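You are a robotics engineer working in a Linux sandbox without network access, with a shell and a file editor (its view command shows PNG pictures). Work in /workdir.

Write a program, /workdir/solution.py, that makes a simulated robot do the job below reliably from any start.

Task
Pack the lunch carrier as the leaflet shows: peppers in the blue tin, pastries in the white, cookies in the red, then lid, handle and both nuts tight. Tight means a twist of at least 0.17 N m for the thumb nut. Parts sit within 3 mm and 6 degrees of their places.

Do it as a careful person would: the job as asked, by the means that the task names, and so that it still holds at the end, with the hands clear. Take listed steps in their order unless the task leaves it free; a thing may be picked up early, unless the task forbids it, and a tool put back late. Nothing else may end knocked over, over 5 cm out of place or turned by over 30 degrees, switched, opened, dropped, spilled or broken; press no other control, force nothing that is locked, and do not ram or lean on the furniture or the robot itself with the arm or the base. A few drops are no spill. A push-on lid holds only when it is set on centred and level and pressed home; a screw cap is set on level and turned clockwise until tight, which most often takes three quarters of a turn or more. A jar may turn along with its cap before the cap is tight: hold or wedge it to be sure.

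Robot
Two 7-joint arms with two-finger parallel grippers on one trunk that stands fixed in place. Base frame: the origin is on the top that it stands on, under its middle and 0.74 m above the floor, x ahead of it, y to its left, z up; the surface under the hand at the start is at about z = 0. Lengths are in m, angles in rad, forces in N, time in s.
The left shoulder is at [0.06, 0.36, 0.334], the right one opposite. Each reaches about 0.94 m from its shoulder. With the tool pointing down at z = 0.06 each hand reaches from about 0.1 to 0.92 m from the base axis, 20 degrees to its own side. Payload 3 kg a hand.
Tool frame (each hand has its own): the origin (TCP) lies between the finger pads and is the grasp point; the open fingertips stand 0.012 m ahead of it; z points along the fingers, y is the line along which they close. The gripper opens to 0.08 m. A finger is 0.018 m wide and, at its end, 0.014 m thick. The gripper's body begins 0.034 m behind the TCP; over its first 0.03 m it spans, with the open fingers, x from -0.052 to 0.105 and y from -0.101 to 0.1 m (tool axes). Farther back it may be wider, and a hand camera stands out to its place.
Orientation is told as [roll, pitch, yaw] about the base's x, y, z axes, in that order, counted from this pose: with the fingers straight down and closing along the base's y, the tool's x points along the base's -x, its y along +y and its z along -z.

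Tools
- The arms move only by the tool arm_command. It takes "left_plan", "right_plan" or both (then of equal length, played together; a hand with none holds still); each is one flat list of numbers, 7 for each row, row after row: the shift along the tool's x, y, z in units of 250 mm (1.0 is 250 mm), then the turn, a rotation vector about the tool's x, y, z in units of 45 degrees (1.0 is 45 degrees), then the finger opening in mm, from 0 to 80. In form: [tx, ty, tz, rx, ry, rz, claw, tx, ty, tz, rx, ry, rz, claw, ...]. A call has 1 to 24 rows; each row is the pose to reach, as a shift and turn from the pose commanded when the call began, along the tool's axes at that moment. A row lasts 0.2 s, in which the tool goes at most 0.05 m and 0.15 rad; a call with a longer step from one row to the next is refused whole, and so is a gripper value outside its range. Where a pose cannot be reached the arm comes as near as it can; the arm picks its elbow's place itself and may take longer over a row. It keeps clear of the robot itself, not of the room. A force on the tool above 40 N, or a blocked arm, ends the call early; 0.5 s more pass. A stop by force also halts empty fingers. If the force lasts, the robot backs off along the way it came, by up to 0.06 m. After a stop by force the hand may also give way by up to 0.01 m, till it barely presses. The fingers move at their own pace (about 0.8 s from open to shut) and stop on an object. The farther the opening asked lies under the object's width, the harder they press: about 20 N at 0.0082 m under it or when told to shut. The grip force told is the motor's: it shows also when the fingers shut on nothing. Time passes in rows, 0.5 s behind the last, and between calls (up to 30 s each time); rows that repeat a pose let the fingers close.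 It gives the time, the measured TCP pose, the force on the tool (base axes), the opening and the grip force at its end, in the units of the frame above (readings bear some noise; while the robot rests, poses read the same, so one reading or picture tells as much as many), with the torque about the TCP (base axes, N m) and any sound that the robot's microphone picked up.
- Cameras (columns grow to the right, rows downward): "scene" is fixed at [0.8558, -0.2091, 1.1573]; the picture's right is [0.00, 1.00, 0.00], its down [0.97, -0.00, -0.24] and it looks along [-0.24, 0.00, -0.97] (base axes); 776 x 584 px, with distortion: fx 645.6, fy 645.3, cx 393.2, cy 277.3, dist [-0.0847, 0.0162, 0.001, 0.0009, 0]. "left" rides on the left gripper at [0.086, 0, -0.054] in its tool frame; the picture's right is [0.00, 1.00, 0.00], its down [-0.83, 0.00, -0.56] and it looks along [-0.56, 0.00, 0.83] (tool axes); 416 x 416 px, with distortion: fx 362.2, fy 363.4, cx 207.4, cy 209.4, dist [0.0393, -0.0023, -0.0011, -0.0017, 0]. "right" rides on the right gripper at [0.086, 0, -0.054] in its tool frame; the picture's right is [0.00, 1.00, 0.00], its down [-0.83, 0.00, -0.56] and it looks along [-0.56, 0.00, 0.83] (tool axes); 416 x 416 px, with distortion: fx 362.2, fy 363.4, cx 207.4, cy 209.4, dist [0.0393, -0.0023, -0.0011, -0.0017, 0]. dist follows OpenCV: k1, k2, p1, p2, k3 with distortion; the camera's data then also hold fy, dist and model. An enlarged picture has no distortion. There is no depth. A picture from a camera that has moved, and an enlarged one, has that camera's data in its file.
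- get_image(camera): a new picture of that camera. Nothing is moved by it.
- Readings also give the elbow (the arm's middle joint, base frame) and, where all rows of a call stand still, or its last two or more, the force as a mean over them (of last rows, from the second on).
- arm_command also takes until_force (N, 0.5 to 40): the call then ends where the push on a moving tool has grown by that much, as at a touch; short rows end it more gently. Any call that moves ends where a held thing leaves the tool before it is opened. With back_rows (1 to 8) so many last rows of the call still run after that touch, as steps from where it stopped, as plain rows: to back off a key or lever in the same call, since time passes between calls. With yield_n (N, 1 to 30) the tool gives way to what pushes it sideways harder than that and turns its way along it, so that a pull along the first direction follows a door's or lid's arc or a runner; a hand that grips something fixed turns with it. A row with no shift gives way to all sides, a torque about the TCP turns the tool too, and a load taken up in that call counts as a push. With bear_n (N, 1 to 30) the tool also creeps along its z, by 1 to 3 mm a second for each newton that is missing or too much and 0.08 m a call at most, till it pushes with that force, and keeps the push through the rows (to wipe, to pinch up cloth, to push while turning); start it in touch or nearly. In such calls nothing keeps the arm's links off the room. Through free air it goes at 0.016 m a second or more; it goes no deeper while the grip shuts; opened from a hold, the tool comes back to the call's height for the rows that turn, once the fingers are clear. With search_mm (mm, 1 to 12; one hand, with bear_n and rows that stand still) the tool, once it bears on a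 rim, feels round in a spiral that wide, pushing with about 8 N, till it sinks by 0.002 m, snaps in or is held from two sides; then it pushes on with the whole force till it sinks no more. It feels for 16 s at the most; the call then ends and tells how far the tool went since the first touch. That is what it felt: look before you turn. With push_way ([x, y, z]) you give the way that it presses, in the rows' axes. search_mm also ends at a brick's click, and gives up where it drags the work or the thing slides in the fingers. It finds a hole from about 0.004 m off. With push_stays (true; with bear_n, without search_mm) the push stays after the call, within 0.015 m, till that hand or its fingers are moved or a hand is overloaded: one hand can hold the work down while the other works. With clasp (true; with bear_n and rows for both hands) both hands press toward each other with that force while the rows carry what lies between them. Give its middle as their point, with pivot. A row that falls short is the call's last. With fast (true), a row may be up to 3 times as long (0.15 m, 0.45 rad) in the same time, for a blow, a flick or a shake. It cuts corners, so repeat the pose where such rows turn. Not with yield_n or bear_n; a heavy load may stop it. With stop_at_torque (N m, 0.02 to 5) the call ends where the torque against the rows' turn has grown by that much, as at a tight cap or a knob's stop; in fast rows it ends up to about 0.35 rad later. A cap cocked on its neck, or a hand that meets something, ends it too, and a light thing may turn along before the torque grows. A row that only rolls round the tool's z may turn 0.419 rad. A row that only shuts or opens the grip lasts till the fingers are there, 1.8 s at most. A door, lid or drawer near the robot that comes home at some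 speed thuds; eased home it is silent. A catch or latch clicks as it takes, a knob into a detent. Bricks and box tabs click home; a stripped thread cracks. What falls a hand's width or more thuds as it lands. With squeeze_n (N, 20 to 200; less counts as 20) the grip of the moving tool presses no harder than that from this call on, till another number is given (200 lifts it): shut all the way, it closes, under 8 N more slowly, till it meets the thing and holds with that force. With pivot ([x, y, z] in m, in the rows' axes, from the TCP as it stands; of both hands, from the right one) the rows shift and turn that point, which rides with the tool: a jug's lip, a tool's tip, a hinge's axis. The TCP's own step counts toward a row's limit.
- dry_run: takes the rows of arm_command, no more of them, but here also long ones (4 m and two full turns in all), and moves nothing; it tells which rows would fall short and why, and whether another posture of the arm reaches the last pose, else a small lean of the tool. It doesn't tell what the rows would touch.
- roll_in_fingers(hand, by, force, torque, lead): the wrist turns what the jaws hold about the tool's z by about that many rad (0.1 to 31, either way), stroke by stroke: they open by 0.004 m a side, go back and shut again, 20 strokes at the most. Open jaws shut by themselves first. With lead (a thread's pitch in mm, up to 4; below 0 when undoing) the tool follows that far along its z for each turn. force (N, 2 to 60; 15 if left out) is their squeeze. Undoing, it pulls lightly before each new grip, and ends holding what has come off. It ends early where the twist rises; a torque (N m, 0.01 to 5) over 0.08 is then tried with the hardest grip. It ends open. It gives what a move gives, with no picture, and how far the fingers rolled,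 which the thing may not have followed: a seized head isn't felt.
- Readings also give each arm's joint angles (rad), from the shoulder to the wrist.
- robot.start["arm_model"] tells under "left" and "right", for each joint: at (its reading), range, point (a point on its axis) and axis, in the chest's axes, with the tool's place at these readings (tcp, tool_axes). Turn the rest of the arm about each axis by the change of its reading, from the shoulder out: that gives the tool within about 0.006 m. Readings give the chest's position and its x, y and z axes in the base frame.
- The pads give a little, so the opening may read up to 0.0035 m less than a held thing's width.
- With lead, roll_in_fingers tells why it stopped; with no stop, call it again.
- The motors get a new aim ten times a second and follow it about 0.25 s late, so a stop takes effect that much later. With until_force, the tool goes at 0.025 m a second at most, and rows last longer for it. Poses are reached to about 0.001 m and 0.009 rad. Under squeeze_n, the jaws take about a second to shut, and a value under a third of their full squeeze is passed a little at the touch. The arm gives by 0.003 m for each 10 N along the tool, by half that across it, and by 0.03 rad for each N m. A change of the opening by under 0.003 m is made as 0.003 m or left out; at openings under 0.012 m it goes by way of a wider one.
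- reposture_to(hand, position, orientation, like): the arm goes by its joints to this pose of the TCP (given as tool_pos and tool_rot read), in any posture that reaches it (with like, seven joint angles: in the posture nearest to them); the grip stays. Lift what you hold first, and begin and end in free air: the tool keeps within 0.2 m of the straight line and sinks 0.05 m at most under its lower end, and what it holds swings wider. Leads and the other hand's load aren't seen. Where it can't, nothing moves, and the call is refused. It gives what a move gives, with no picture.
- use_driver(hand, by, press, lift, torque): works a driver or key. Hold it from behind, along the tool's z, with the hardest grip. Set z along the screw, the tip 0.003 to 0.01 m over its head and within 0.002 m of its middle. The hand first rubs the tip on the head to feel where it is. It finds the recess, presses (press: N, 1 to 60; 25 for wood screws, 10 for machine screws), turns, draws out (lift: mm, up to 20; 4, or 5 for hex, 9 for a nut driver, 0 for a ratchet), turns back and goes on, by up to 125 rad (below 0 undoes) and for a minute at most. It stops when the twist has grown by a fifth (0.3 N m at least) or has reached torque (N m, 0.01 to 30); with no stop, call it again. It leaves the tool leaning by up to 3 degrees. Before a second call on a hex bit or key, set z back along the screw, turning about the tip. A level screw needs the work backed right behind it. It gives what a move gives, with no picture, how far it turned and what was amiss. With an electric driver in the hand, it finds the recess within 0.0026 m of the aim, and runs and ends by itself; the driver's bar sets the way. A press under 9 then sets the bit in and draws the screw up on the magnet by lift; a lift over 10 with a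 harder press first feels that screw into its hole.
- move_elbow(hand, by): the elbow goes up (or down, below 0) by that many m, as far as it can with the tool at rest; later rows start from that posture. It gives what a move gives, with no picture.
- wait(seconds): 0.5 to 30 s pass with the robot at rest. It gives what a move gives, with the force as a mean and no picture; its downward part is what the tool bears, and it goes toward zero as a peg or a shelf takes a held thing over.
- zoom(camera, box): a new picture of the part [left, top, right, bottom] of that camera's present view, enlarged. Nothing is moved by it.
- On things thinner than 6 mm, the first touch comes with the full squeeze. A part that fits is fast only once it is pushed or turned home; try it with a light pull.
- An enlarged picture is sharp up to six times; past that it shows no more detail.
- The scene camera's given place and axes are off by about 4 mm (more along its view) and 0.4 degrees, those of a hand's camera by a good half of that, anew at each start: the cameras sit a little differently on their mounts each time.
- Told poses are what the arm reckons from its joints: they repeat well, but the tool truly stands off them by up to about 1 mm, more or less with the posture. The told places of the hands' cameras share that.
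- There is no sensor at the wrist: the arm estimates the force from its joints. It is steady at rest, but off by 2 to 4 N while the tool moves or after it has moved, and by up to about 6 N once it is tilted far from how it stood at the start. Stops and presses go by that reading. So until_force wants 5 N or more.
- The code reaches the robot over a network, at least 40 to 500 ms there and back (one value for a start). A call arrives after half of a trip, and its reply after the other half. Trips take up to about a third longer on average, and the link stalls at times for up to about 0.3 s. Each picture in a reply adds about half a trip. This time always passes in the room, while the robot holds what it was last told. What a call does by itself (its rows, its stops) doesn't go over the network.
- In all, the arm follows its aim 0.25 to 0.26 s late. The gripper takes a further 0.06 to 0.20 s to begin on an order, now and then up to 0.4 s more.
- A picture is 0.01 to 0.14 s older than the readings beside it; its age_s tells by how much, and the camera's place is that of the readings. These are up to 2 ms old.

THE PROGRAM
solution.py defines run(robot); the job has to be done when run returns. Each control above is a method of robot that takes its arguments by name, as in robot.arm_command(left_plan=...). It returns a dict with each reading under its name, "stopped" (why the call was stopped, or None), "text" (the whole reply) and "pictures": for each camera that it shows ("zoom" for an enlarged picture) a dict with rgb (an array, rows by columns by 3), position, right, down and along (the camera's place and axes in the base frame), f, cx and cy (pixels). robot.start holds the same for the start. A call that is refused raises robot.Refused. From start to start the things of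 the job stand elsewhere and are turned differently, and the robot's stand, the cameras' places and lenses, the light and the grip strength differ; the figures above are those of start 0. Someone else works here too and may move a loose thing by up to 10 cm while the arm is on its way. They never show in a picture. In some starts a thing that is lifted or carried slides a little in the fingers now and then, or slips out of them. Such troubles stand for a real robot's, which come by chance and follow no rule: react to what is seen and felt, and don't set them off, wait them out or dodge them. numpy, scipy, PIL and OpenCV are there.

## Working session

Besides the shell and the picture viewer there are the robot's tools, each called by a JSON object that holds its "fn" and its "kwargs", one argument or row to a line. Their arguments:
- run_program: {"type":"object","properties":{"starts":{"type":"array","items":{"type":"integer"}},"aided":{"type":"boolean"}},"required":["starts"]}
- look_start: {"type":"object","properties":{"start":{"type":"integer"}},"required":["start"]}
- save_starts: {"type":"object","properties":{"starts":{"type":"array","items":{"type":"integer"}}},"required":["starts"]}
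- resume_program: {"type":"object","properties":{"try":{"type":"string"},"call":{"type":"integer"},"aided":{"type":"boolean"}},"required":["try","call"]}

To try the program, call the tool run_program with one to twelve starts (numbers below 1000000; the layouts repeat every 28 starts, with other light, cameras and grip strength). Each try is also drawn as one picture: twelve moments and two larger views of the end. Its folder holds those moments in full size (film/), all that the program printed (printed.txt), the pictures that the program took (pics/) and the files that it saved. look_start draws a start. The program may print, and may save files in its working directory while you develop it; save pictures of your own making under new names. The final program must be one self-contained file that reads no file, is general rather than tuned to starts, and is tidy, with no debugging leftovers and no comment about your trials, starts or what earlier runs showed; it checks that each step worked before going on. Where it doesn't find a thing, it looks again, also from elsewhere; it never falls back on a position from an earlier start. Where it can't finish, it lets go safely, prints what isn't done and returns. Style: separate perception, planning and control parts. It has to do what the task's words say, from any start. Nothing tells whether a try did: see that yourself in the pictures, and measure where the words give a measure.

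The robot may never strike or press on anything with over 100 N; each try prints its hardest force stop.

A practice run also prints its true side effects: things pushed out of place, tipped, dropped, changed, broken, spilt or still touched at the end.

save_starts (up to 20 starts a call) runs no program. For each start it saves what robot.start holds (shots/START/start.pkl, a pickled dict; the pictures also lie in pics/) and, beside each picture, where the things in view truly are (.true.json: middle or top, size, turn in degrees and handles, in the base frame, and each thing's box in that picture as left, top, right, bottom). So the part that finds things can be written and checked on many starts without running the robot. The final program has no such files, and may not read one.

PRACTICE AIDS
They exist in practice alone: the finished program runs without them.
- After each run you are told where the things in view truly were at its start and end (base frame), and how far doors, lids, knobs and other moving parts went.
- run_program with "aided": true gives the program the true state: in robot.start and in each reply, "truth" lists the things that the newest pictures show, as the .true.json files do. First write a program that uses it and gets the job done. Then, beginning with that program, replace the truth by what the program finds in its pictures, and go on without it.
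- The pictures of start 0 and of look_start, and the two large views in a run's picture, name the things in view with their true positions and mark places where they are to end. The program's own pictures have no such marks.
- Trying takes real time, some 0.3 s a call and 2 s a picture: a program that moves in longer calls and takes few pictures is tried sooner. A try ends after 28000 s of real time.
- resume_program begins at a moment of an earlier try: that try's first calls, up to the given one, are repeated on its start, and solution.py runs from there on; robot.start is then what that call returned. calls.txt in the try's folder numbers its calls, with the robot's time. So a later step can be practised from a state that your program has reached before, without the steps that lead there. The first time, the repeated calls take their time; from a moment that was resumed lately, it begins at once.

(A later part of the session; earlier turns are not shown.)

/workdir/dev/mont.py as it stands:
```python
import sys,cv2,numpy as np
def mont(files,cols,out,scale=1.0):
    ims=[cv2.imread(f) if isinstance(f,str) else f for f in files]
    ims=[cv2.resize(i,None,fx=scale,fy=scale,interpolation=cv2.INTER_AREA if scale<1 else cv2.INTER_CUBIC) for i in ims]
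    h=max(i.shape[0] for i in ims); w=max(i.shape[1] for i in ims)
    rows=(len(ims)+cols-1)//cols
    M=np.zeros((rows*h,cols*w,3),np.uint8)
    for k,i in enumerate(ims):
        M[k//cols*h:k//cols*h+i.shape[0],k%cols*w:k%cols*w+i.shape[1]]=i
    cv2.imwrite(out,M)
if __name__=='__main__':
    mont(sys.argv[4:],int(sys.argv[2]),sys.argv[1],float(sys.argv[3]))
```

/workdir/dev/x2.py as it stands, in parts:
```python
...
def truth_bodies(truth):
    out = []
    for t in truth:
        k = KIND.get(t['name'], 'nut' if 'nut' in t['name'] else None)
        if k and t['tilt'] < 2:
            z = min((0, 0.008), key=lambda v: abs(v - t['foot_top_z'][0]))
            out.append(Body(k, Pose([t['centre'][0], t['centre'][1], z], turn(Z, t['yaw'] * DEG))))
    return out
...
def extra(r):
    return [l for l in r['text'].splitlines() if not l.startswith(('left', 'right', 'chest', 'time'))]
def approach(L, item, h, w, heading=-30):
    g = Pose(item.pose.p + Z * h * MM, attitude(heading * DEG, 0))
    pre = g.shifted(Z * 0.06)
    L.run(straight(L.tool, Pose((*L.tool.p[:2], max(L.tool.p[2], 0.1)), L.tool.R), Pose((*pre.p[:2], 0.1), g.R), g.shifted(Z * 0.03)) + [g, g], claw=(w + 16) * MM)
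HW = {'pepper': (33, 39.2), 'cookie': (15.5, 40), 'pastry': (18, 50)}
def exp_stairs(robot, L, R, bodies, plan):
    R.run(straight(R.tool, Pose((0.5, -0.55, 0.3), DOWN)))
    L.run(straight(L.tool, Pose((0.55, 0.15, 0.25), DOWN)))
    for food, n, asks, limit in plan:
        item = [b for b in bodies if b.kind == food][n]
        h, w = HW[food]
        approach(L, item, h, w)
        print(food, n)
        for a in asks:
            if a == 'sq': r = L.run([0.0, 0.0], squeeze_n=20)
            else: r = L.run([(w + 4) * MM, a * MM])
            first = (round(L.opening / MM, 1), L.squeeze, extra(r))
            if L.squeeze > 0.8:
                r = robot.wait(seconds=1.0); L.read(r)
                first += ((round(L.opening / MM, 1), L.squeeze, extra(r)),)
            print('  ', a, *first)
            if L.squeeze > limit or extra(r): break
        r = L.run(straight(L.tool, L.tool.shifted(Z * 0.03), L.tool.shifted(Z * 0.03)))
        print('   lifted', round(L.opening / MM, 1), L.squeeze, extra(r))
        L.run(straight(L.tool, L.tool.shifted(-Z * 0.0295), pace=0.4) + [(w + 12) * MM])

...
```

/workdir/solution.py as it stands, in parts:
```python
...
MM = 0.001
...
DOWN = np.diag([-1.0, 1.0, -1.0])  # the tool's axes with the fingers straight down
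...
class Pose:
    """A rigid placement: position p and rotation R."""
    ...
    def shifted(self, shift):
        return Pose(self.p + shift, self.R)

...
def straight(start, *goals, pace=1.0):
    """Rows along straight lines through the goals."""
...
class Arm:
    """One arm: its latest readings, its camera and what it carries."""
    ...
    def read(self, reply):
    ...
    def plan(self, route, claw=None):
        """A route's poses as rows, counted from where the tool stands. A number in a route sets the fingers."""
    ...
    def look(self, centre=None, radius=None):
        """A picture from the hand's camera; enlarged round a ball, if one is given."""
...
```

{"fn": "run_program", "kwargs": {
  "starts": [0,8,4,10],
  "aided": true
}}

```text
start 0: the program ran to its end; ended at 119 s after 21 calls; force stops 0; side effects: none; picture: runs/010_start0/film.png
truly, at the start (base frame, m): carrier frame middle [0.47, -0.183, 0.082], turned 16.0 degrees; blue food tin middle [0.604, -0.414, 0.036], turned 4.0 degrees; white food tin middle [0.617, -0.621, 0.03], turned 69.0 degrees; red food tin middle [0.377, -0.409, 0.026], turned 169.0 degrees; stuffed pepper middle [0.638, -0.098, 0.019], turned 173.0 degrees; stuffed pepper middle [0.564, -0.059, 0.029], turned 96.0 degrees; stuffed pepper middle [0.562, 0.189, 0.029], turned -83.0 degrees; stuffed pepper middle [0.544, 0.296, 0.019], turned 3.0 degrees; coiled pastry middle [0.565, 0.056, 0.019], turned 19.0 degrees; coiled pastry middle [0.397, 0.249, 0.019], turned -128.0 degrees; syrup cookie middle [0.48, -0.044, 0.019], turned 160.0 degrees; syrup cookie middle [0.479, 0.059, 0.019], turned 91.0 degrees; syrup cookie middle [0.494, 0.151, 0.019], turned 100.0 degrees; syrup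 cookie middle [0.477, 0.257, 0.019], turned -14.0 degrees; carrier lid middle [0.398, -0.55, 0.021], turned -179.0 degrees; carrier handle middle [0.409, 0.06, 0.03], turned 91.0 degrees
truly, at the end (base frame, m): carrier frame middle [0.476, -0.181, 0.082], turned 12.0 degrees; blue food tin middle [0.604, -0.414, 0.036], turned 4.0 degrees; white food tin middle [0.617, -0.621, 0.03], turned 69.0 degrees; red food tin middle [0.377, -0.409, 0.026], turned 169.0 degrees; stuffed pepper middle [0.638, -0.098, 0.019], turned 173.0 degrees; stuffed pepper middle [0.564, -0.059, 0.029], turned 96.0 degrees; stuffed pepper middle [0.559, 0.191, 0.029], turned -84.0 degrees; stuffed pepper middle [0.544, 0.296, 0.019], turned 3.0 degrees; coiled pastry middle [0.565, 0.056, 0.019], turned 19.0 degrees; coiled pastry middle [0.397, 0.249, 0.019], turned -128.0 degrees; syrup cookie middle [0.48, -0.044, 0.019], turned 160.0 degrees; syrup cookie middle [0.479, 0.059, 0.019], turned 91.0 degrees; syrup cookie middle [0.494, 0.151, 0.019], turned 100.0 degrees; syrup cookie middle [0.477, 0.257, 0.019], turned -14.0 degrees; carrier lid middle [0.398, -0.55, 0.021], turned -179.0 degrees; carrier handle middle [0.409, 0.06, 0.03], turned 91.0 degrees
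left mount [0.4197 2.6644 0.9896] [0.1899 0.0519 0.0017] frame p=[ 471.56 -182.17   -0.01] yaw=15.70 tilt=0.1 q=0.65 [array([0.4708, 0.0099]), array([-0.1502, -0.0981]), array([-0.2944,  0.291 ])]
nut p=[583.03 137.17   8.77] yaw=-0.06 tilt=0.1 q=0.84
grip 0.0398 0.0
nut p=[581.62 135.86   9.74] yaw=-2.28 tilt=0.1 q=0.87
grip 0.0227 20.3
in hand [-0.2697  0.5084 14.991 ] nut p=[ 539.24 -162.61  172.41] yaw=0.00 tilt=0.6 q=0.89
touch [ 539.9 -162.7  175.1] [ 538.7202 -163.0504  165.065 ] [4.2 1.4 2.2] stopped in row 2 (left hand): the force on the tool changed by as much as was asked; the commanded pose now lies on the row's line, as far along as the tool got
roll 50.4 [ 538.8 -162.4  174.5] 154.58415636605523 0.0357 [ 1.2 -0.5  1.7] [-0.31 -0.17  0.05] None ['fingers rolled: 6.999', 'strokes: 3']
roll 118.8 [ 545.5 -167.1  169. ] 94.7127597239528 0.0357 [0.3 0.1 0.4] [-0.37 -0.1   0.05] None ['fingers rolled: 19.897', 'strokes: 7']

start 8: the program ran to its end; ended at 50 s after 32 calls; force stops 1, the hardest at 40 N; side effects: hw lunch cookie0 broken; hw lunch cookie1 broken; picture: runs/010_start8/film.png
truly, at the start (base frame, m): carrier frame middle [0.451, -0.14, 0.082], turned -178.0 degrees; blue food tin middle [0.638, -0.343, 0.036], turned -81.0 degrees; white food tin middle [0.633, -0.627, 0.03], turned -130.0 degrees; red food tin middle [0.384, -0.382, 0.026], turned -84.0 degrees; stuffed pepper middle [0.664, -0.1, 0.019], turned 22.0 degrees; stuffed pepper middle [0.7, 0.06, 0.019], turned -85.0 degrees; stuffed pepper middle [0.65, 0.125, 0.029], turned -75.0 degrees; stuffed pepper middle [0.643, 0.258, 0.029], turned 100.0 degrees; coiled pastry middle [0.577, -0.003, 0.019], turned -112.0 degrees; coiled pastry middle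 [0.41, 0.25, 0.019], turned -57.0 degrees; syrup cookie middle [0.478, -0.02, 0.019], turned 90.0 degrees; syrup cookie middle [0.458, 0.059, 0.019], turned 145.0 degrees; syrup cookie middle [0.571, 0.137, 0.019], turned -74.0 degrees; syrup cookie middle [0.54, 0.076, 0.019], turned -13.0 degrees; carrier lid middle [0.424, -0.629, 0.021], turned -96.0 degrees; carrier handle middle [0.408, 0.06, 0.03], turned 90.0 degrees
truly, at the end (base frame, m): carrier frame middle [0.451, -0.14, 0.082], turned -178.0 degrees; blue food tin middle [0.638, -0.343, 0.036], turned -81.0 degrees; white food tin middle [0.633, -0.627, 0.03], turned -130.0 degrees; red food tin middle [0.384, -0.382, 0.026], turned -84.0 degrees; stuffed pepper middle [0.664, -0.1, 0.019], turned 22.0 degrees; stuffed pepper middle [0.7, 0.06, 0.019], turned -85.0 degrees; stuffed pepper middle [0.65, 0.125, 0.029], turned -75.0 degrees; stuffed pepper middle [0.643, 0.258, 0.029], turned 100.0 degrees; coiled pastry middle [0.577, -0.003, 0.019], turned -112.0 degrees; coiled pastry middle [0.41, 0.25, 0.019], turned -57.0 degrees; syrup cookie middle [0.571, 0.137, 0.019], turned -74.0 degrees; syrup cookie middle [0.54, 0.076, 0.019], turned -13.0 degrees; carrier lid middle [0.424, -0.629, 0.021], turned -96.0 degrees; carrier handle middle [0.408, 0.06, 0.03], turned 90.0 degrees; thumb nut middle [0.476, 0.283, 0.006], turned 103.0 degrees; thumb nut middle [0.582, 0.253, 0.014], turned 27.0 degrees
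cookie 0
   40.5 40.0 0.1 []
   40 40.0 0.1 []
   39.5 40.0 0.0 []
   39 38.6 8.9 [] (38.6, 8.1, [])
   38.5 38.8 0.0 ['heard: crash']
   lifted 38.8 0.0 []
cookie 1
   40.5 40.8 0.1 []
   40 40.4 0.1 []
   39.5 39.8 0.0 []
   39 39.4 1.2 [] (39.4, 1.6, [])
   38.5 39.0 2.6 [] (39.0, 3.0, [])
   38 38.4 15.7 [] (37.4, 0.0, ['heard: crash'])
   lifted 37.4 0.0 ['stopped in row 1 (left hand): the held thing left the tool; the commanded pose is now the measured one']
cookie 2
   40 40.6 0.0 ['stops so far: 1, the hardest at 40 N']
   lifted 40.6 0.0 ['stops so far: 1, the hardest at 40 N']
cookie 3
   sq 38.3 18.2 ['stops so far: 1, the hardest at 40 N'] (38.3, 19.0, ['stops so far: 1, the hardest at 40 N'])
   lifted 38.3 18.6 ['stops so far: 1, the hardest at 40 N']

start 4: the program ran to its end; ended at 98 s after 63 calls; force stops 0; side effects: none; picture: runs/010_start4/film.png
truly, at the start (base frame, m): carrier frame middle [0.539, -0.178, 0.082], turned -128.0 degrees; blue food tin middle [0.636, -0.357, 0.036], turned -2.0 degrees; white food tin middle [0.647, -0.605, 0.03], turned -61.0 degrees; red food tin middle [0.448, -0.393, 0.026], turned 92.0 degrees; stuffed pepper middle [0.704, -0.048, 0.019], turned 91.0 degrees; stuffed pepper middle [0.667, 0.244, 0.029], turned 172.0 degrees; stuffed pepper middle [0.645, 0.07, 0.029], turned -179.0 degrees; stuffed pepper middle [0.534, 0.328, 0.021], turned -169.0 degrees; coiled pastry middle [0.555, -0.015, 0.019], turned 90.0 degrees; coiled pastry middle [0.555, 0.075, 0.019], turned 90.0 degrees; syrup cookie middle [0.463, -0.028, 0.019], turned -44.0 degrees; syrup cookie middle [0.488, 0.05, 0.019], turned 141.0 degrees; syrup cookie middle [0.628, 0.153, 0.019], turned 126.0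 degrees; syrup cookie middle [0.41, 0.259, 0.019], turned -28.0 degrees; carrier lid middle [0.413, -0.58, 0.021], turned -73.0 degrees; carrier handle middle [0.408, 0.06, 0.03], turned 90.0 degrees
truly, at the end (base frame, m): carrier frame middle [0.539, -0.178, 0.082], turned -128.0 degrees; blue food tin middle [0.636, -0.357, 0.036], turned -2.0 degrees; white food tin middle [0.647, -0.605, 0.03], turned -61.0 degrees; red food tin middle [0.448, -0.393, 0.026], turned 92.0 degrees; stuffed pepper middle [0.704, -0.048, 0.019], turned 91.0 degrees; stuffed pepper middle [0.667, 0.245, 0.029], turned 173.0 degrees; stuffed pepper middle [0.645, 0.07, 0.029], turned -179.0 degrees; stuffed pepper middle [0.534, 0.328, 0.021], turned -169.0 degrees; coiled pastry middle [0.554, -0.014, 0.019], turned 88.0 degrees; coiled pastry middle [0.556, 0.077, 0.019], turned 90.0 degrees; syrup cookie middle [0.463, -0.027, 0.019], turned -43.0 degrees; syrup cookie middle [0.488, 0.05, 0.019], turned 141.0 degrees; syrup cookie middle [0.628, 0.153, 0.019], turned 126.0 degrees; syrup cookie middle [0.41, 0.259, 0.019], turned -28.0 degrees; carrier lid middle [0.413, -0.58, 0.021], turned -73.0 degrees; thumb nut middle [0.498, 0.216, 0.014], turned -49.0 degrees
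pastry 0
   50 50.0 0.0 []
   49 49.2 0.4 []
   48 45.8 4.1 [] (47.9, 0.7, [])
   47 47.3 1.5 [] (47.2, 1.1, [])
   46 46.7 2.0 [] (45.9, 1.5, [])
   45 45.6 2.4 [] (45.6, 2.1, [])
   44 44.5 3.5 [] (44.5, 2.7, [])
   43 43.6 5.6 [] (43.2, 3.6, [])
   42 43.5 3.9 [] (43.3, 4.0, [])
   lifted 43.3 3.7 []
pastry 1
   49 49.4 0.3 []
   48 46.9 2.4 [] (46.6, 0.9, [])
   47 47.1 0.8 []
   46 46.5 1.7 [] (46.5, 1.6, [])
   lifted 46.5 1.3 []
pepper 0
   40 40.5 0.1 []
   39 39.0 1.1 [] (39.0, 1.6, [])
   38 38.7 2.0 [] (38.7, 1.7, [])
   37 38.1 4.0 [] (38.1, 4.9, [])
   36 37.8 5.9 [] (37.8, 5.7, [])
   35 37.4 9.0 [] (37.4, 8.4, [])
   33 36.7 15.4 [] (36.7, 15.2, [])
   31 36.2 19.1 [] (36.2, 19.8, [])
   sq 36.2 19.2 [] (36.3, 19.6, [])
   lifted 36.3 19.8 []
cookie 0
   40 40.1 0.1 []
   39.5 39.5 0.5 []
   39 39.2 2.0 [] (39.2, 2.3, [])
   38.5 39.0 3.2 [] (39.0, 3.0, [])
   38 39.0 3.1 [] (39.0, 3.2, [])
   37.5 38.8 5.6 [] (38.8, 5.8, [])
   lifted 38.8 5.4 []

start 10: the program ran to its end; ended at 109 s after 63 calls; force stops 0; side effects: none; picture: runs/010_start10/film.png
truly, at the start (base frame, m): carrier frame middle [0.47, -0.08, 0.082], turned 90.0 degrees; blue food tin middle [0.636, -0.246, 0.036], turned 45.0 degrees; white food tin middle [0.611, -0.514, 0.03], turned -33.0 degrees; red food tin middle [0.403, -0.296, 0.026], turned -14.0 degrees; stuffed pepper middle [0.662, 0.053, 0.029], turned -100.0 degrees; stuffed pepper middle [0.651, 0.162, 0.029], turned -125.0 degrees; stuffed pepper middle [0.639, 0.327, 0.029], turned -42.0 degrees; stuffed pepper middle [0.535, 0.308, 0.029], turned 1.0 degrees; coiled pastry middle [0.555, 0.085, 0.019], turned 90.0 degrees; coiled pastry middle [0.554, 0.196, 0.019], turned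 159.0 degrees; syrup cookie middle [0.478, 0.08, 0.019], turned 90.0 degrees; syrup cookie middle [0.478, 0.158, 0.019], turned 90.0 degrees; syrup cookie middle [0.46, 0.222, 0.019], turned -154.0 degrees; syrup cookie middle [0.503, 0.387, 0.011], turned -82.0 degrees; carrier lid middle [0.411, -0.463, 0.021], turned 113.0 degrees; carrier handle middle [0.385, 0.136, 0.03], turned 108.0 degrees
truly, at the end (base frame, m): carrier frame middle [0.47, -0.08, 0.082], turned 90.0 degrees; blue food tin middle [0.636, -0.246, 0.036], turned 45.0 degrees; white food tin middle [0.611, -0.514, 0.03], turned -33.0 degrees; red food tin middle [0.403, -0.296, 0.026], turned -14.0 degrees; stuffed pepper middle [0.662, 0.053, 0.029], turned -99.0 degrees; stuffed pepper middle [0.651, 0.162, 0.029], turned -125.0 degrees; stuffed pepper middle [0.639, 0.327, 0.029], turned -42.0 degrees; stuffed pepper middle [0.535, 0.308, 0.029], turned 1.0 degrees; coiled pastry middle [0.554, 0.084, 0.018], turned 88.0 degrees; coiled pastry middle [0.554, 0.196, 0.019], turned 159.0 degrees; syrup cookie middle [0.477, 0.157, 0.019], turned 90.0 degrees; syrup cookie middle [0.46, 0.222, 0.019], turned -154.0 degrees; syrup cookie middle [0.503, 0.387, 0.011], turned -82.0 degrees; carrier lid middle [0.411, -0.463, 0.021], turned 113.0 degrees; carrier handle middle [0.385, 0.136, 0.03], turned 108.0 degrees; thumb nut middle [0.642, 0.388, 0.006], turned 169.0 degrees
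cookie 0
   39.5 40.0 0.0 []
   39 39.4 0.6 []
   39 39.2 1.8 [] (39.2, 1.6, [])
   39 38.8 4.7 [] (38.8, 4.8, [])
   38.5 38.2 21.6 ['stopped in row 2 (left hand): the held thing left the tool; the commanded pose is now the measured one'] (38.2, 21.6, [])
   38.5 39.1 2.1 [] (39.1, 2.1, [])
   38.5 39.1 2.2 [] (39.1, 1.6, [])
   38 39.0 2.9 [] (39.0, 2.7, [])
   38 39.0 3.3 [] (39.0, 2.5, [])
   lifted 39.0 2.9 []
cookie 1
   39.5 40.0 0.1 []
   39 39.4 0.9 [] (39.4, 0.9, [])
   39 38.8 5.4 [] (38.8, 5.2, [])
   39 39.4 1.4 [] (39.4, 1.7, [])
   38.5 39.2 1.7 [] (39.2, 1.8, [])
   38.5 39.1 2.5 [] (39.1, 2.3, [])
   38.5 39.1 2.9 [] (39.1, 1.9, [])
   38 39.0 3.1 [] (39.0, 2.8, [])
   38 38.6 8.5 [] (39.0, 2.9, [])
   lifted 39.0 2.8 []
pepper 0
   39 38.2 3.7 [] (38.2, 3.7, [])
   38 36.0 17.7 [] (36.0, 17.8, [])
   37 37.6 8.6 [] (35.9, 19.5, [])
   36 37.4 6.0 [] (37.4, 6.1, [])
   lifted 37.4 6.3 []
pastry 0
   49 47.6 2.4 [] (50.2, 0.1, [])
   48 43.4 12.2 [] (47.9, 0.4, [])
   47 47.6 1.4 [] (47.4, 0.9, [])
   46 41.0 10.1 ['stopped in row 2 (left hand): the held thing left the tool; the commanded pose is now the measured one'] (46.6, 0.7, [])
   lifted 45.8 0.1 []
```

```bash
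cd /workdir; cat runs/010_start0/calls.txt | tail -12; python3 dev/mont.py v/a.png 4 0.9 $(ls runs/010_start0/pics/*zoom.png | tail -4)
```

```text
10 19.1 s arm_command
11 22.3 s arm_command
12 22.4 s zoom
13 24.4 s arm_command
14 29.3 s arm_command
15 29.4 s zoom
16 31.1 s arm_command
17 31.2 s zoom
18 50.4 s roll_in_fingers
19 50.6 s zoom
20 118.8 s roll_in_fingers
21 118.9 s zoom
```

View /workdir/v/a.png

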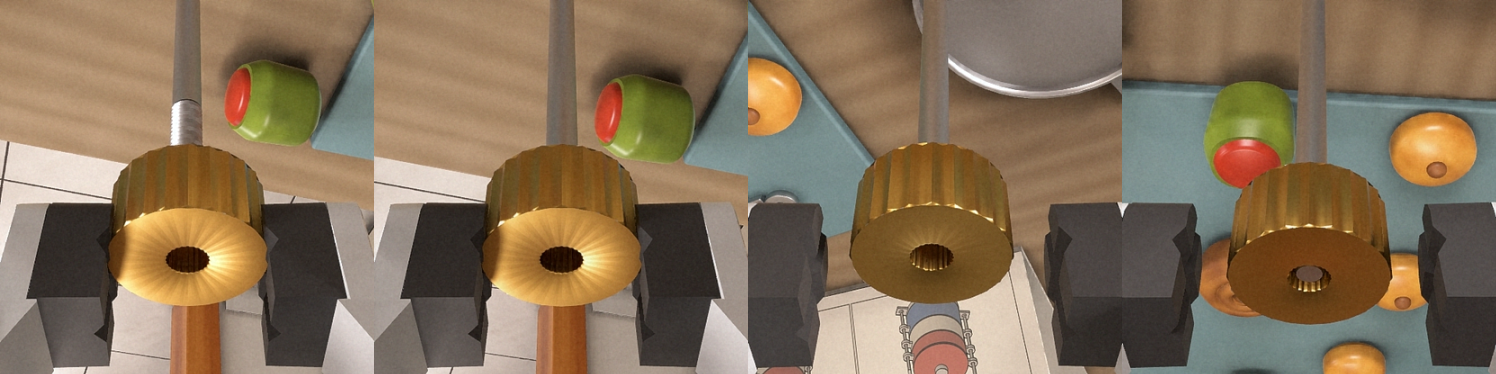

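```bash
cd /workdir
python3 - <<'EOF'
s=open('/workdir/dev/x2.py').read()
s=s[:s.index('def exp_stairs')]
s+='''
def exp_var(robot, L, R, bodies, plan):
    R.run(straight(R.tool, Pose((0.5, -0.55, 0.3), DOWN)))
    L.run(straight(L.tool, Pose((0.55, 0.15, 0.25), DOWN)), squeeze_n=20)
    for food, n, trials in plan:
        item = [b for b in bodies if b.kind == food][n]
        h, w = HW[food]
        approach(L, item, h, w)
        home = L.tool
        out = []
        for t in trials.split():
            how, a = t[0], float(t[1:])
            if how == 'A': r = L.run([a * MM])
            if how == 'B': r = L.run([L.tool.shifted(Z * 0.0002 * k) for k in (1, 2, 3, 4)], claw=a * MM)
            if how == 'C':
                rows = [L.plan([L.tool.shifted(Z * 0.0002 * k)], claw=(a + d) * MM)[0] for k, d in enumerate((12, 8, 4, 4, 0, 0, 0), 1)]
                r = robot.arm_command(left_plan=np.ravel(rows).tolist()); L.read(r); L.claw = a * MM
            rec = f'{t}: {L.opening/MM:.1f}/{L.squeeze}'
            ex = extra(r)
            r = L.run([L.tool.shifted(Z * 0.01), L.tool.shifted(Z * 0.01), home])
            rec += f' {L.opening/MM:.1f}/{L.squeeze}' + (str(ex + extra(r)) if ex + extra(r) else '')
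            out.append(rec)
            L.run([(w + 14) * MM] * 2)
            if 'crash' in rec: break
        print(food, n, ' | '.join(out))

def run(robot):
    L, R = Arm(robot, 'left'), Arm(robot, 'right'); L.other, R.other = R, L
    bodies = truth_bodies(robot.start['truth'])
    key = round(robot.start['left_tool_pos'][0], 3)
    exp_var(robot, L, R, bodies, WHICH[min(WHICH, key=lambda k: abs(k - key))])
WHICH = {0.6325: [('pastry', 0, 'A46 B46 C46 A46 B46 C46 A44 B44 C44'), ('cookie', 0, 'A38.5 B38.5 C38.5 A37 B37 C37 A0'), ('cookie', 1, 'A0 A0 A0 A38.5 A38.5 A38'), ('pepper', 0, 'A37.5 B37.5 C37.5 A35')],
  0.5474: [('pastry', 0, 'B46 C46 A46 B46 C46 A46 B44 C44 A44'), ('cookie', 0, 'B38.5 C38.5 A38.5 A37 B37 C37 A0'), ('cookie', 1, 'A0 A0 A0 A38.5 A38.5 A38'), ('pepper', 0, 'A37.5 B37.5 C37.5 A35')],
  0.4833: [('pastry', 0, 'C46 A46 B46 C46 A46 B46 C44 A44 B44'), ('pastry', 1, 'A47.5 B47.5 C47.5 A47.5 B47.5 C47.5'), ('cookie', 0, 'C38.5 A38.5 B38.5 A37 B37 C37 A0'), ('pepper', 0, 'A37.5 B37.5 C37.5 A35')],
  0.5091: [('pastry', 0, 'A44 B44 C44 A44 B44 C44 A46 B46 C46'), ('pastry', 1, 'A47.5 B47.5 C47.5 A47.5 B47.5 C47.5'), ('cookie', 0, 'A0 A0 A38 B38 C38 A38 B38 C38'), ('pepper', 0, 'A37.5 B37.5 C37.5 A35')]}
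'''
open('/workdir/dev/x3.py','w').write(s)
EOF
cat src/[a-e]_*.py dev/x3.py > solution.py; python3 -c "import solution"
```

```text
(no output)
```

{"fn": "run_program", "kwargs": {
  "starts": [0,8,10,2],
  "aided": true
}}

```text
start 0: the program ran to its end; ended at 104 s after 69 calls; force stops 1, the hardest at 40 N; side effects: hw lunch cookie1 broken; picture: runs/011_start0/film.png
truly, at the start (base frame, m): carrier frame middle [0.47, -0.183, 0.082], turned 16.0 degrees; blue food tin middle [0.604, -0.414, 0.036], turned 4.0 degrees; white food tin middle [0.617, -0.621, 0.03], turned 69.0 degrees; red food tin middle [0.377, -0.409, 0.026], turned 169.0 degrees; stuffed pepper middle [0.638, -0.098, 0.019], turned 173.0 degrees; stuffed pepper middle [0.564, -0.059, 0.029], turned 96.0 degrees; stuffed pepper middle [0.562, 0.189, 0.029], turned -83.0 degrees; stuffed pepper middle [0.544, 0.296, 0.019], turned 3.0 degrees; coiled pastry middle [0.565, 0.056, 0.019], turned 19.0 degrees; coiled pastry middle [0.397, 0.249, 0.019], turned -128.0 degrees; syrup cookie middle [0.48, -0.044, 0.019], turned 160.0 degrees; syrup cookie middle [0.479, 0.059, 0.019], turned 91.0 degrees; syrup cookie middle [0.494, 0.151, 0.019], turned 100.0 degrees; syrup cookie middle [0.477, 0.257, 0.019], turned -14.0 degrees; carrier lid middle [0.398, -0.55, 0.021], turned -179.0 degrees; carrier handle middle [0.409, 0.06, 0.03], turned 91.0 degrees
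truly, at the end (base frame, m): carrier frame middle [0.47, -0.183, 0.082], turned 16.0 degrees; blue food tin middle [0.604, -0.414, 0.036], turned 4.0 degrees; white food tin middle [0.617, -0.621, 0.03], turned 69.0 degrees; red food tin middle [0.377, -0.409, 0.026], turned 169.0 degrees; stuffed pepper middle [0.638, -0.098, 0.019], turned 173.0 degrees; stuffed pepper middle [0.562, 0.189, 0.029], turned -83.0 degrees; stuffed pepper middle [0.544, 0.296, 0.019], turned 3.0 degrees; coiled pastry middle [0.562, 0.057, 0.019], turned 15.0 degrees; coiled pastry middle [0.397, 0.249, 0.019], turned -128.0 degrees; syrup cookie middle [0.494, 0.151, 0.019], turned 100.0 degrees; syrup cookie middle [0.477, 0.257, 0.019], turned -14.0 degrees; carrier lid middle [0.398, -0.55, 0.021], turned -179.0 degrees; thumb nut middle [0.609, 0.273, 0.012], turned -128.0 degrees; thumb nut middle [0.581, 0.136, 0.014], turned -151.0 degrees; food board middle [0.521, 0.101, 0.004], turned 91.0 degrees; tin board middle [0.52, -0.475, 0.004], turned 90.0 degrees
pastry 0 A46: 46.9/1.5 46.7/1.6 | B46: 46.4/1.4 46.4/1.6 | C46: 46.5/1.6 46.4/1.7 | A46: 47.2/1.3 46.2/0.1['stopped in row 3 (left hand): the held thing left the tool; the commanded pose is now the measured one'] | B46: 46.1/0.9 46.7/1.7['stopped in row 4 (left hand): the held thing left the tool; the commanded pose is now the measured one'] | C46: 46.3/1.6 46.2/0.9 | A44: 44.9/2.4 44.9/2.8 | B44: 44.9/2.2 44.9/2.6 | C44: 44.7/2.5 44.7/2.4
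cookie 0 A38.5: 39.2/0.9 39.2/1.4 | B38.5: 39.0/1.5 39.2/1.3 | C38.5: 39.0/2.4 39.2/1.8 | A37: 38.9/3.8 39.0/3.3 | B37: 38.9/3.5 38.9/3.9 | C37: 38.8/3.4 38.9/4.0 | A0: 38.1/20.2 38.1/20.0
cookie 1 A0: 17.3/20.4 17.3/19.9['heard: crash', 'stops so far: 1, the hardest at 40 N', 'stopped in row 3 (left hand): the force on the tool passed its limit at 40 N (the readings are from after the stop); the commanded pose is now the measured one']
pepper 0 A37.5: 38.7/3.3 38.8/3.0['stops so far: 1, the hardest at 40 N', 'stops so far: 1, the hardest at 40 N'] | B37.5: 38.9/2.7 39.0/2.6['stops so far: 1, the hardest at 40 N', 'stops so far: 1, the hardest at 40 N'] | C37.5: 36.4/17.3 36.4/16.6['stops so far: 1, the hardest at 40 N', 'stopped in row 7 (left hand): the held thing left the tool; the commanded pose is now the measured one', 'stops so far: 1, the hardest at 40 N'] | A35: 37.7/6.8 37.8/7.0['stops so far: 1, the hardest at 40 N', 'stops so far: 1, the hardest at 40 N']

start 8: the program ran to its end; ended at 94 s after 60 calls; force stops 1, the hardest at 40 N; side effects: hw lunch cookie0 broken; hw lunch cookie1 broken; picture: runs/011_start8/film.png
truly, at the start (base frame, m): carrier frame middle [0.451, -0.14, 0.082], turned -178.0 degrees; blue food tin middle [0.638, -0.343, 0.036], turned -81.0 degrees; white food tin middle [0.633, -0.627, 0.03], turned -130.0 degrees; red food tin middle [0.384, -0.382, 0.026], turned -84.0 degrees; stuffed pepper middle [0.664, -0.1, 0.019], turned 22.0 degrees; stuffed pepper middle [0.7, 0.06, 0.019], turned -85.0 degrees; stuffed pepper middle [0.65, 0.125, 0.029], turned -75.0 degrees; stuffed pepper middle [0.643, 0.258, 0.029], turned 100.0 degrees; coiled pastry middle [0.577, -0.003, 0.019], turned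 -112.0 degrees; coiled pastry middle [0.41, 0.25, 0.019], turned -57.0 degrees; syrup cookie middle [0.478, -0.02, 0.019], turned 90.0 degrees; syrup cookie middle [0.458, 0.059, 0.019], turned 145.0 degrees; syrup cookie middle [0.571, 0.137, 0.019], turned -74.0 degrees; syrup cookie middle [0.54, 0.076, 0.019], turned -13.0 degrees; carrier lid middle [0.424, -0.629, 0.021], turned -96.0 degrees; carrier handle middle [0.408, 0.06, 0.03], turned 90.0 degrees
truly, at the end (base frame, m): carrier frame middle [0.451, -0.14, 0.082], turned -178.0 degrees; blue food tin middle [0.638, -0.343, 0.036], turned -81.0 degrees; white food tin middle [0.633, -0.627, 0.03], turned -130.0 degrees; red food tin middle [0.384, -0.382, 0.026], turned -84.0 degrees; stuffed pepper middle [0.664, -0.1, 0.019], turned 22.0 degrees; stuffed pepper middle [0.7, 0.06, 0.019], turned -85.0 degrees; stuffed pepper middle [0.648, 0.127, 0.029], turned -75.0 degrees; stuffed pepper middle [0.643, 0.258, 0.029], turned 100.0 degrees; coiled pastry middle [0.576, -0.003, 0.019], turned -111.0 degrees; coiled pastry middle [0.41, 0.25, 0.019], turned -57.0 degrees; syrup cookie middle [-14.107, 17.595, -60.729], turned 145.0 degrees; syrup cookie middle [0.571, 0.137, 0.019], turned -74.0 degrees; syrup cookie middle [0.54, 0.076, 0.019], turned -13.0 degrees; carrier lid middle [0.424, -0.629, 0.021], turned -96.0 degrees; carrier handle middle [0.408, 0.06, 0.03], turned 90.0 degrees; thumb nut middle [0.476, 0.283, 0.006], turned 103.0 degrees
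pastry 0 B46: 44.5/2.5 44.6/2.1['stopped in row 2 (left hand): the held thing left the tool; the commanded pose is now the measured one'] | C46: 45.8/1.4 45.8/1.6['stopped in row 7 (left hand): the held thing left the tool; the commanded pose is now the measured one'] | A46: 44.8/1.7 44.8/2.5['stopped in row 1 (left hand): the held thing left the tool; the commanded pose is now the measured one'] | B46: 44.5/2.4 44.6/2.5['stopped in row 4 (left hand): the held thing left the tool; the commanded pose is now the measured one'] | C46: 45.8/1.4 46.0/1.7['stopped in row 7 (left hand): the held thing left the tool; the commanded pose is now the measured one'] | A46: 44.8/1.6 44.8/1.4['stopped in row 1 (left hand): the held thing left the tool; the commanded pose is now the measured one'] | B44: 42.8/4.0 43.0/4.2['stopped in row 2 (left hand): the held thing left the tool; the commanded pose is now the measured one'] | C44: 42.7/4.5 42.7/4.1 | A44: 43.4/3.3 43.4/3.6['stopped in row 1 (left hand): the held thing left the tool; the commanded pose is now the measured one']
cookie 0 B38.5: 38.8/0.1 38.8/0.0['heard: crash']
cookie 1 A0: 38.3/19.0 38.3/19.0 | A0: 38.2/20.3 38.2/20.0 | A0: 38.2/20.2 38.2/19.7 | A38.5: 31.3/3.8 38.8/0.0['heard: crash', 'stopped in row 1 (left hand): the held thing left the tool; the commanded pose is now the measured one']
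pepper 0 A37.5: 37.8/5.9 37.4/5.5['stopped in row 1 (left hand): the held thing left the tool; the commanded pose is now the measured one'] | B37.5: 38.6/0.0 38.6/0.5['stops so far: 1, the hardest at 40 N', 'stopped in row 3 (left hand): the force on the tool passed its limit at 40 N (the readings are from after the stop); the commanded pose is now the measured one'] | C37.5: 37.6/0.1 34.9/28.2['stops so far: 1, the hardest at 40 N', 'stops so far: 1, the hardest at 40 N'] | A35: 36.1/10.7 36.0/11.2['stops so far: 1, the hardest at 40 N', 'stops so far: 1, the hardest at 40 N']

start 10: the program ran to its end; ended at 137 s after 84 calls; force stops 0; side effects: none; picture: runs/011_start10/film.png
truly, at the start (base frame, m): carrier frame middle [0.47, -0.08, 0.082], turned 90.0 degrees; blue food tin middle [0.636, -0.246, 0.036], turned 45.0 degrees; white food tin middle [0.611, -0.514, 0.03], turned -33.0 degrees; red food tin middle [0.403, -0.296, 0.026], turned -14.0 degrees; stuffed pepper middle [0.662, 0.053, 0.029], turned -100.0 degrees; stuffed pepper middle [0.651, 0.162, 0.029], turned -125.0 degrees; stuffed pepper middle [0.639, 0.327, 0.029], turned -42.0 degrees; stuffed pepper middle [0.535, 0.308, 0.029], turned 1.0 degrees; coiled pastry middle [0.555, 0.085, 0.019], turned 90.0 degrees; coiled pastry middle [0.554, 0.196, 0.019], turned 159.0 degrees; syrup cookie middle [0.478, 0.08, 0.019], turned 90.0 degrees; syrup cookie middle [0.478, 0.158, 0.019], turned 90.0 degrees; syrup cookie middle [0.46, 0.222, 0.019], turned -154.0 degrees; syrup cookie middle [0.503, 0.387, 0.011], turned -82.0 degrees; carrier lid middle [0.411, -0.463, 0.021], turned 113.0 degrees; carrier handle middle [0.385, 0.136, 0.03], turned 108.0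 degrees
truly, at the end (base frame, m): carrier frame middle [0.544, -0.01, 0.087], turned -21.0 degrees; blue food tin middle [0.636, -0.246, 0.036], turned 45.0 degrees; white food tin middle [0.611, -0.514, 0.03], turned -33.0 degrees; red food tin middle [0.403, -0.296, 0.026], turned -14.0 degrees; stuffed pepper middle [0.662, 0.053, 0.029], turned -99.0 degrees; stuffed pepper middle [0.651, 0.162, 0.029], turned -125.0 degrees; stuffed pepper middle [0.639, 0.327, 0.029], turned -42.0 degrees; stuffed pepper middle [0.535, 0.308, 0.029], turned 1.0 degrees; coiled pastry middle [0.557, 0.084, 0.019], turned 87.0 degrees; coiled pastry middle [0.553, 0.195, 0.019], turned 159.0 degrees; syrup cookie middle [0.478, 0.08, 0.019], turned 90.0 degrees; syrup cookie middle [0.478, 0.158, 0.019], turned 90.0 degrees; syrup cookie middle [0.46, 0.222, 0.019], turned -154.0 degrees; syrup cookie middle [0.503, 0.387, 0.011], turned -82.0 degrees; carrier lid middle [0.411, -0.463, 0.021], turned 113.0 degrees; carrier handle middle [0.385, 0.136, 0.03], turned 108.0 degrees
pastry 0 C46: 46.6/1.9 46.4/1.6 | A46: 47.0/2.9 46.6/1.8 | B46: 45.4/2.9 45.4/2.6['stopped in row 3 (left hand): the held thing left the tool; the commanded pose is now the measured one'] | C46: 40.9/11.3 46.2/0.0['stopped in row 7 (left hand): the held thing left the tool; the commanded pose is now the measured one'] | A46: 46.7/1.3 46.6/1.9 | B46: 46.6/1.6 46.6/1.5 | C44: 39.8/12.9 44.3/4.0['stopped in row 7 (left hand): the held thing left the tool; the commanded pose is now the measured one'] | A44: 40.1/13.0 45.0/2.7['stopped in row 1 (left hand): the held thing left the tool; the commanded pose is now the measured one'] | B44: 44.9/2.5 44.9/3.1
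pastry 1 A47.5: 46.4/18.4 48.1/1.9 | B47.5: 46.7/1.6 46.7/1.5['stopped in row 4 (left hand): the held thing left the tool; the commanded pose is now the measured one'] | C47.5: 47.6/1.1 47.8/1.1 | A47.5: 41.8/8.3 48.0/0.7['stopped in row 1 (left hand): the held thing left the tool; the commanded pose is now the measured one'] | B47.5: 47.0/1.6 47.0/1.6['stopped in row 3 (left hand): the held thing left the tool; the commanded pose is now the measured one'] | C47.5: 41.8/8.5 48.0/1.3['stopped in row 7 (left hand): the held thing left the tool; the commanded pose is now the measured one']
cookie 0 C38.5: 38.2/21.2 38.2/21.5['stopped in row 7 (left hand): the held thing left the tool; the commanded pose is now the measured one'] | A38.5: 39.1/1.6 39.1/2.7 | B38.5: 39.2/3.0 39.2/2.5 | A37: 38.8/5.9 38.8/6.1 | B37: 38.8/6.1 38.8/6.4 | C37: 38.8/4.4 38.6/5.7 | A0: 38.2/17.5 38.2/18.1
pepper 0 A37.5: 38.4/2.8 38.4/2.7 | B37.5: 38.5/3.2 38.5/2.2 | C37.5: 36.0/18.6 36.0/19.0['stopped in row 7 (left hand): the held thing left the tool; the commanded pose is now the measured one'] | A35: 37.2/7.7 37.2/7.5

start 2: the program ran to its end; ended at 128 s after 87 calls; force stops 0; side effects: none; picture: runs/011_start2/film.png
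truly, at the start (base frame, m): carrier frame middle [0.506, -0.17, 0.082], turned -153.0 degrees; blue food tin middle [0.576, -0.423, 0.036], turned -24.0 degrees; white food tin middle [0.658, -0.619, 0.03], turned 88.0 degrees; red food tin middle [0.341, -0.441, 0.023], turned 43.0 degrees; stuffed pepper middle [0.656, -0.1, 0.019], turned -179.0 degrees; stuffed pepper middle [0.657, 0.025, 0.029], turned -33.0 degrees; stuffed pepper middle [0.631, 0.21, 0.029], turned 49.0 degrees; stuffed pepper middle [0.653, 0.309, 0.019], turned -11.0 degrees; coiled pastry middle [0.542, -0.02, 0.019], turned 173.0 degrees; coiled pastry middle [0.555, 0.075, 0.019], turned 90.0 degrees; syrup cookie middle [0.478, -0.02, 0.019], turned 90.0 degrees; syrup cookie middle [0.478, 0.058, 0.019], turned 90.0 degrees; syrup cookie middle [0.412, 0.18, 0.019], turned 144.0 degrees; syrup cookie middle [0.401, 0.259, 0.019], turned -30.0 degrees; carrier lid middle [0.39, -0.616, 0.021], turned 82.0 degrees; carrier handle middle [0.408, 0.06, 0.03], turned 90.0 degrees
truly, at the end (base frame, m): carrier frame middle [0.506, -0.17, 0.082], turned -153.0 degrees; blue food tin middle [0.576, -0.423, 0.036], turned -24.0 degrees; white food tin middle [0.658, -0.619, 0.03], turned 88.0 degrees; red food tin middle [0.341, -0.441, 0.023], turned 43.0 degrees; stuffed pepper middle [0.656, -0.1, 0.019], turned -179.0 degrees; stuffed pepper middle [0.656, 0.025, 0.029], turned -33.0 degrees; stuffed pepper middle [0.631, 0.21, 0.029], turned 49.0 degrees; stuffed pepper middle [0.653, 0.309, 0.019], turned -11.0 degrees; coiled pastry middle [0.541, -0.02, 0.019], turned 177.0 degrees; coiled pastry middle [0.554, 0.075, 0.019], turned 91.0 degrees; syrup cookie middle [0.478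, -0.019, 0.019], turned 90.0 degrees; syrup cookie middle [0.412, 0.18, 0.019], turned 144.0 degrees; syrup cookie middle [0.401, 0.259, 0.019], turned -30.0 degrees; carrier lid middle [0.39, -0.616, 0.021], turned 82.0 degrees; carrier handle middle [0.408, 0.06, 0.03], turned 90.0 degrees; thumb nut middle [0.517, 0.272, 0.011], turned -148.0 degrees
pastry 0 A44: 44.3/3.7 44.3/3.5['stopped in row 1 (left hand): the held thing left the tool; the commanded pose is now the measured one', 'stopped in row 1 (left hand): the held thing left the tool; the commanded pose is now the measured one'] | B44: 39.6/12.6 39.6/13.2['stopped in row 2 (left hand): the held thing left the tool; the commanded pose is now the measured one'] | C44: 43.6/2.9 43.9/3.7['stopped in row 7 (left hand): the held thing left the tool; the commanded pose is now the measured one'] | A44: 42.8/4.9 42.8/5.2['stopped in row 1 (left hand): the held thing left the tool; the commanded pose is now the measured one'] | B44: 44.6/2.5 44.6/2.8 | C44: 42.1/19.4 42.5/18.4['stopped in row 7 (left hand): the held thing left the tool; the commanded pose is now the measured one'] | A46: 40.7/10.5 46.4/0.2['stopped in row 1 (left hand): the held thing left the tool; the commanded pose is now the measured one'] | B46: 40.7/11.2 43.9/16.6['stopped in row 3 (left hand): the held thing left the tool; the commanded pose is now the measured one'] | C46: 40.7/10.4 55.8/0.4['stopped in row 7 (left hand): the held thing left the tool; the commanded pose is now the measured one']
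pastry 1 A47.5: 47.9/1.4 47.5/1.0 | B47.5: 46.8/1.5 46.8/1.5['stopped in row 3 (left hand): the held thing left the tool; the commanded pose is now the measured one'] | C47.5: 46.8/2.3 46.8/1.8['stopped in row 7 (left hand): the held thing left the tool; the commanded pose is now the measured one'] | A47.5: 46.8/1.9 46.8/1.6['stopped in row 1 (left hand): the held thing left the tool; the commanded pose is now the measured one'] | B47.5: 46.8/2.0 46.8/1.4['stopped in row 3 (left hand): the held thing left the tool; the commanded pose is now the measured one'] | C47.5: 46.8/1.8 46.8/1.7['stopped in row 7 (left hand): the held thing left the tool; the commanded pose is now the measured one']
cookie 0 A0: 38.2/19.1 38.2/19.1 | A0: 38.2/18.4 38.2/18.1 | A38: 38.9/6.4 38.9/3.0 | B38: 38.9/3.4 38.9/3.5 | C38: 38.9/2.3 38.9/2.3 | A38: 38.5/9.0 38.9/3.4 | B38: 38.9/2.9 38.9/3.6 | C38: 38.9/3.2 38.9/3.2
pepper 0 A37.5: 38.5/3.0 38.5/2.7 | B37.5: 36.4/20.4 36.0/20.5['stopped in row 4 (left hand): the held thing left the tool; the commanded pose is now the measured one'] | C37.5: 38.5/3.4 38.5/3.0 | A35: 37.4/8.2 37.4/8.7
```

```bash
cd /workdir
python3 - <<'EOF'
s=open('/workdir/dev/x3.py').read()
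s=s[:s.index('def exp_var')]
s+='''
def exp_var(robot, L, R, bodies, plan):
    R.run(straight(R.tool, Pose((0.5, -0.55, 0.3), DOWN)))
    L.run(straight(L.tool, Pose((0.55, 0.15, 0.25), DOWN)), squeeze_n=20)
    items = [b for b in bodies if b.kind == 'cookie']
    for item, (a, n) in zip(items, plan):
        approach(L, item, 15.5, 40, heading=-90)
        v = L.look(item.centre, 0.04)
        out = []
        for k in range(n):
            r = L.run([a * MM])
            rec = f'{L.opening/MM:.1f}/{L.squeeze:.0f}'
            ex = extra(r)
            if k % 3 == 2:
                r = L.run([L.tool.shifted(Z * 0.002), L.tool]); ex += extra(r); rec += f'>{L.squeeze:.0f}'
            out.append(rec + ('L' if 'left the' in str(ex) else '') + ('CRASH' if 'crash' in str(ex) else ''))
            L.run([0.052])
            if 'CRASH' in out[-1]: break
        print(a, ' '.join(out))

def run(robot):
    L, R = Arm(robot, 'left'), Arm(robot, 'right'); L.other, R.other = R, L
    exp_var(robot, L, R, truth_bodies(robot.start['truth']), [(37, 12), (36, 12), (34.5, 9), (0, 9)])
'''
open('/workdir/dev/x4.py','w').write(s)
EOF
cat src/[a-e]_*.py dev/x4.py > solution.py; python3 -c "import solution"
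```

```text
(no output)
```

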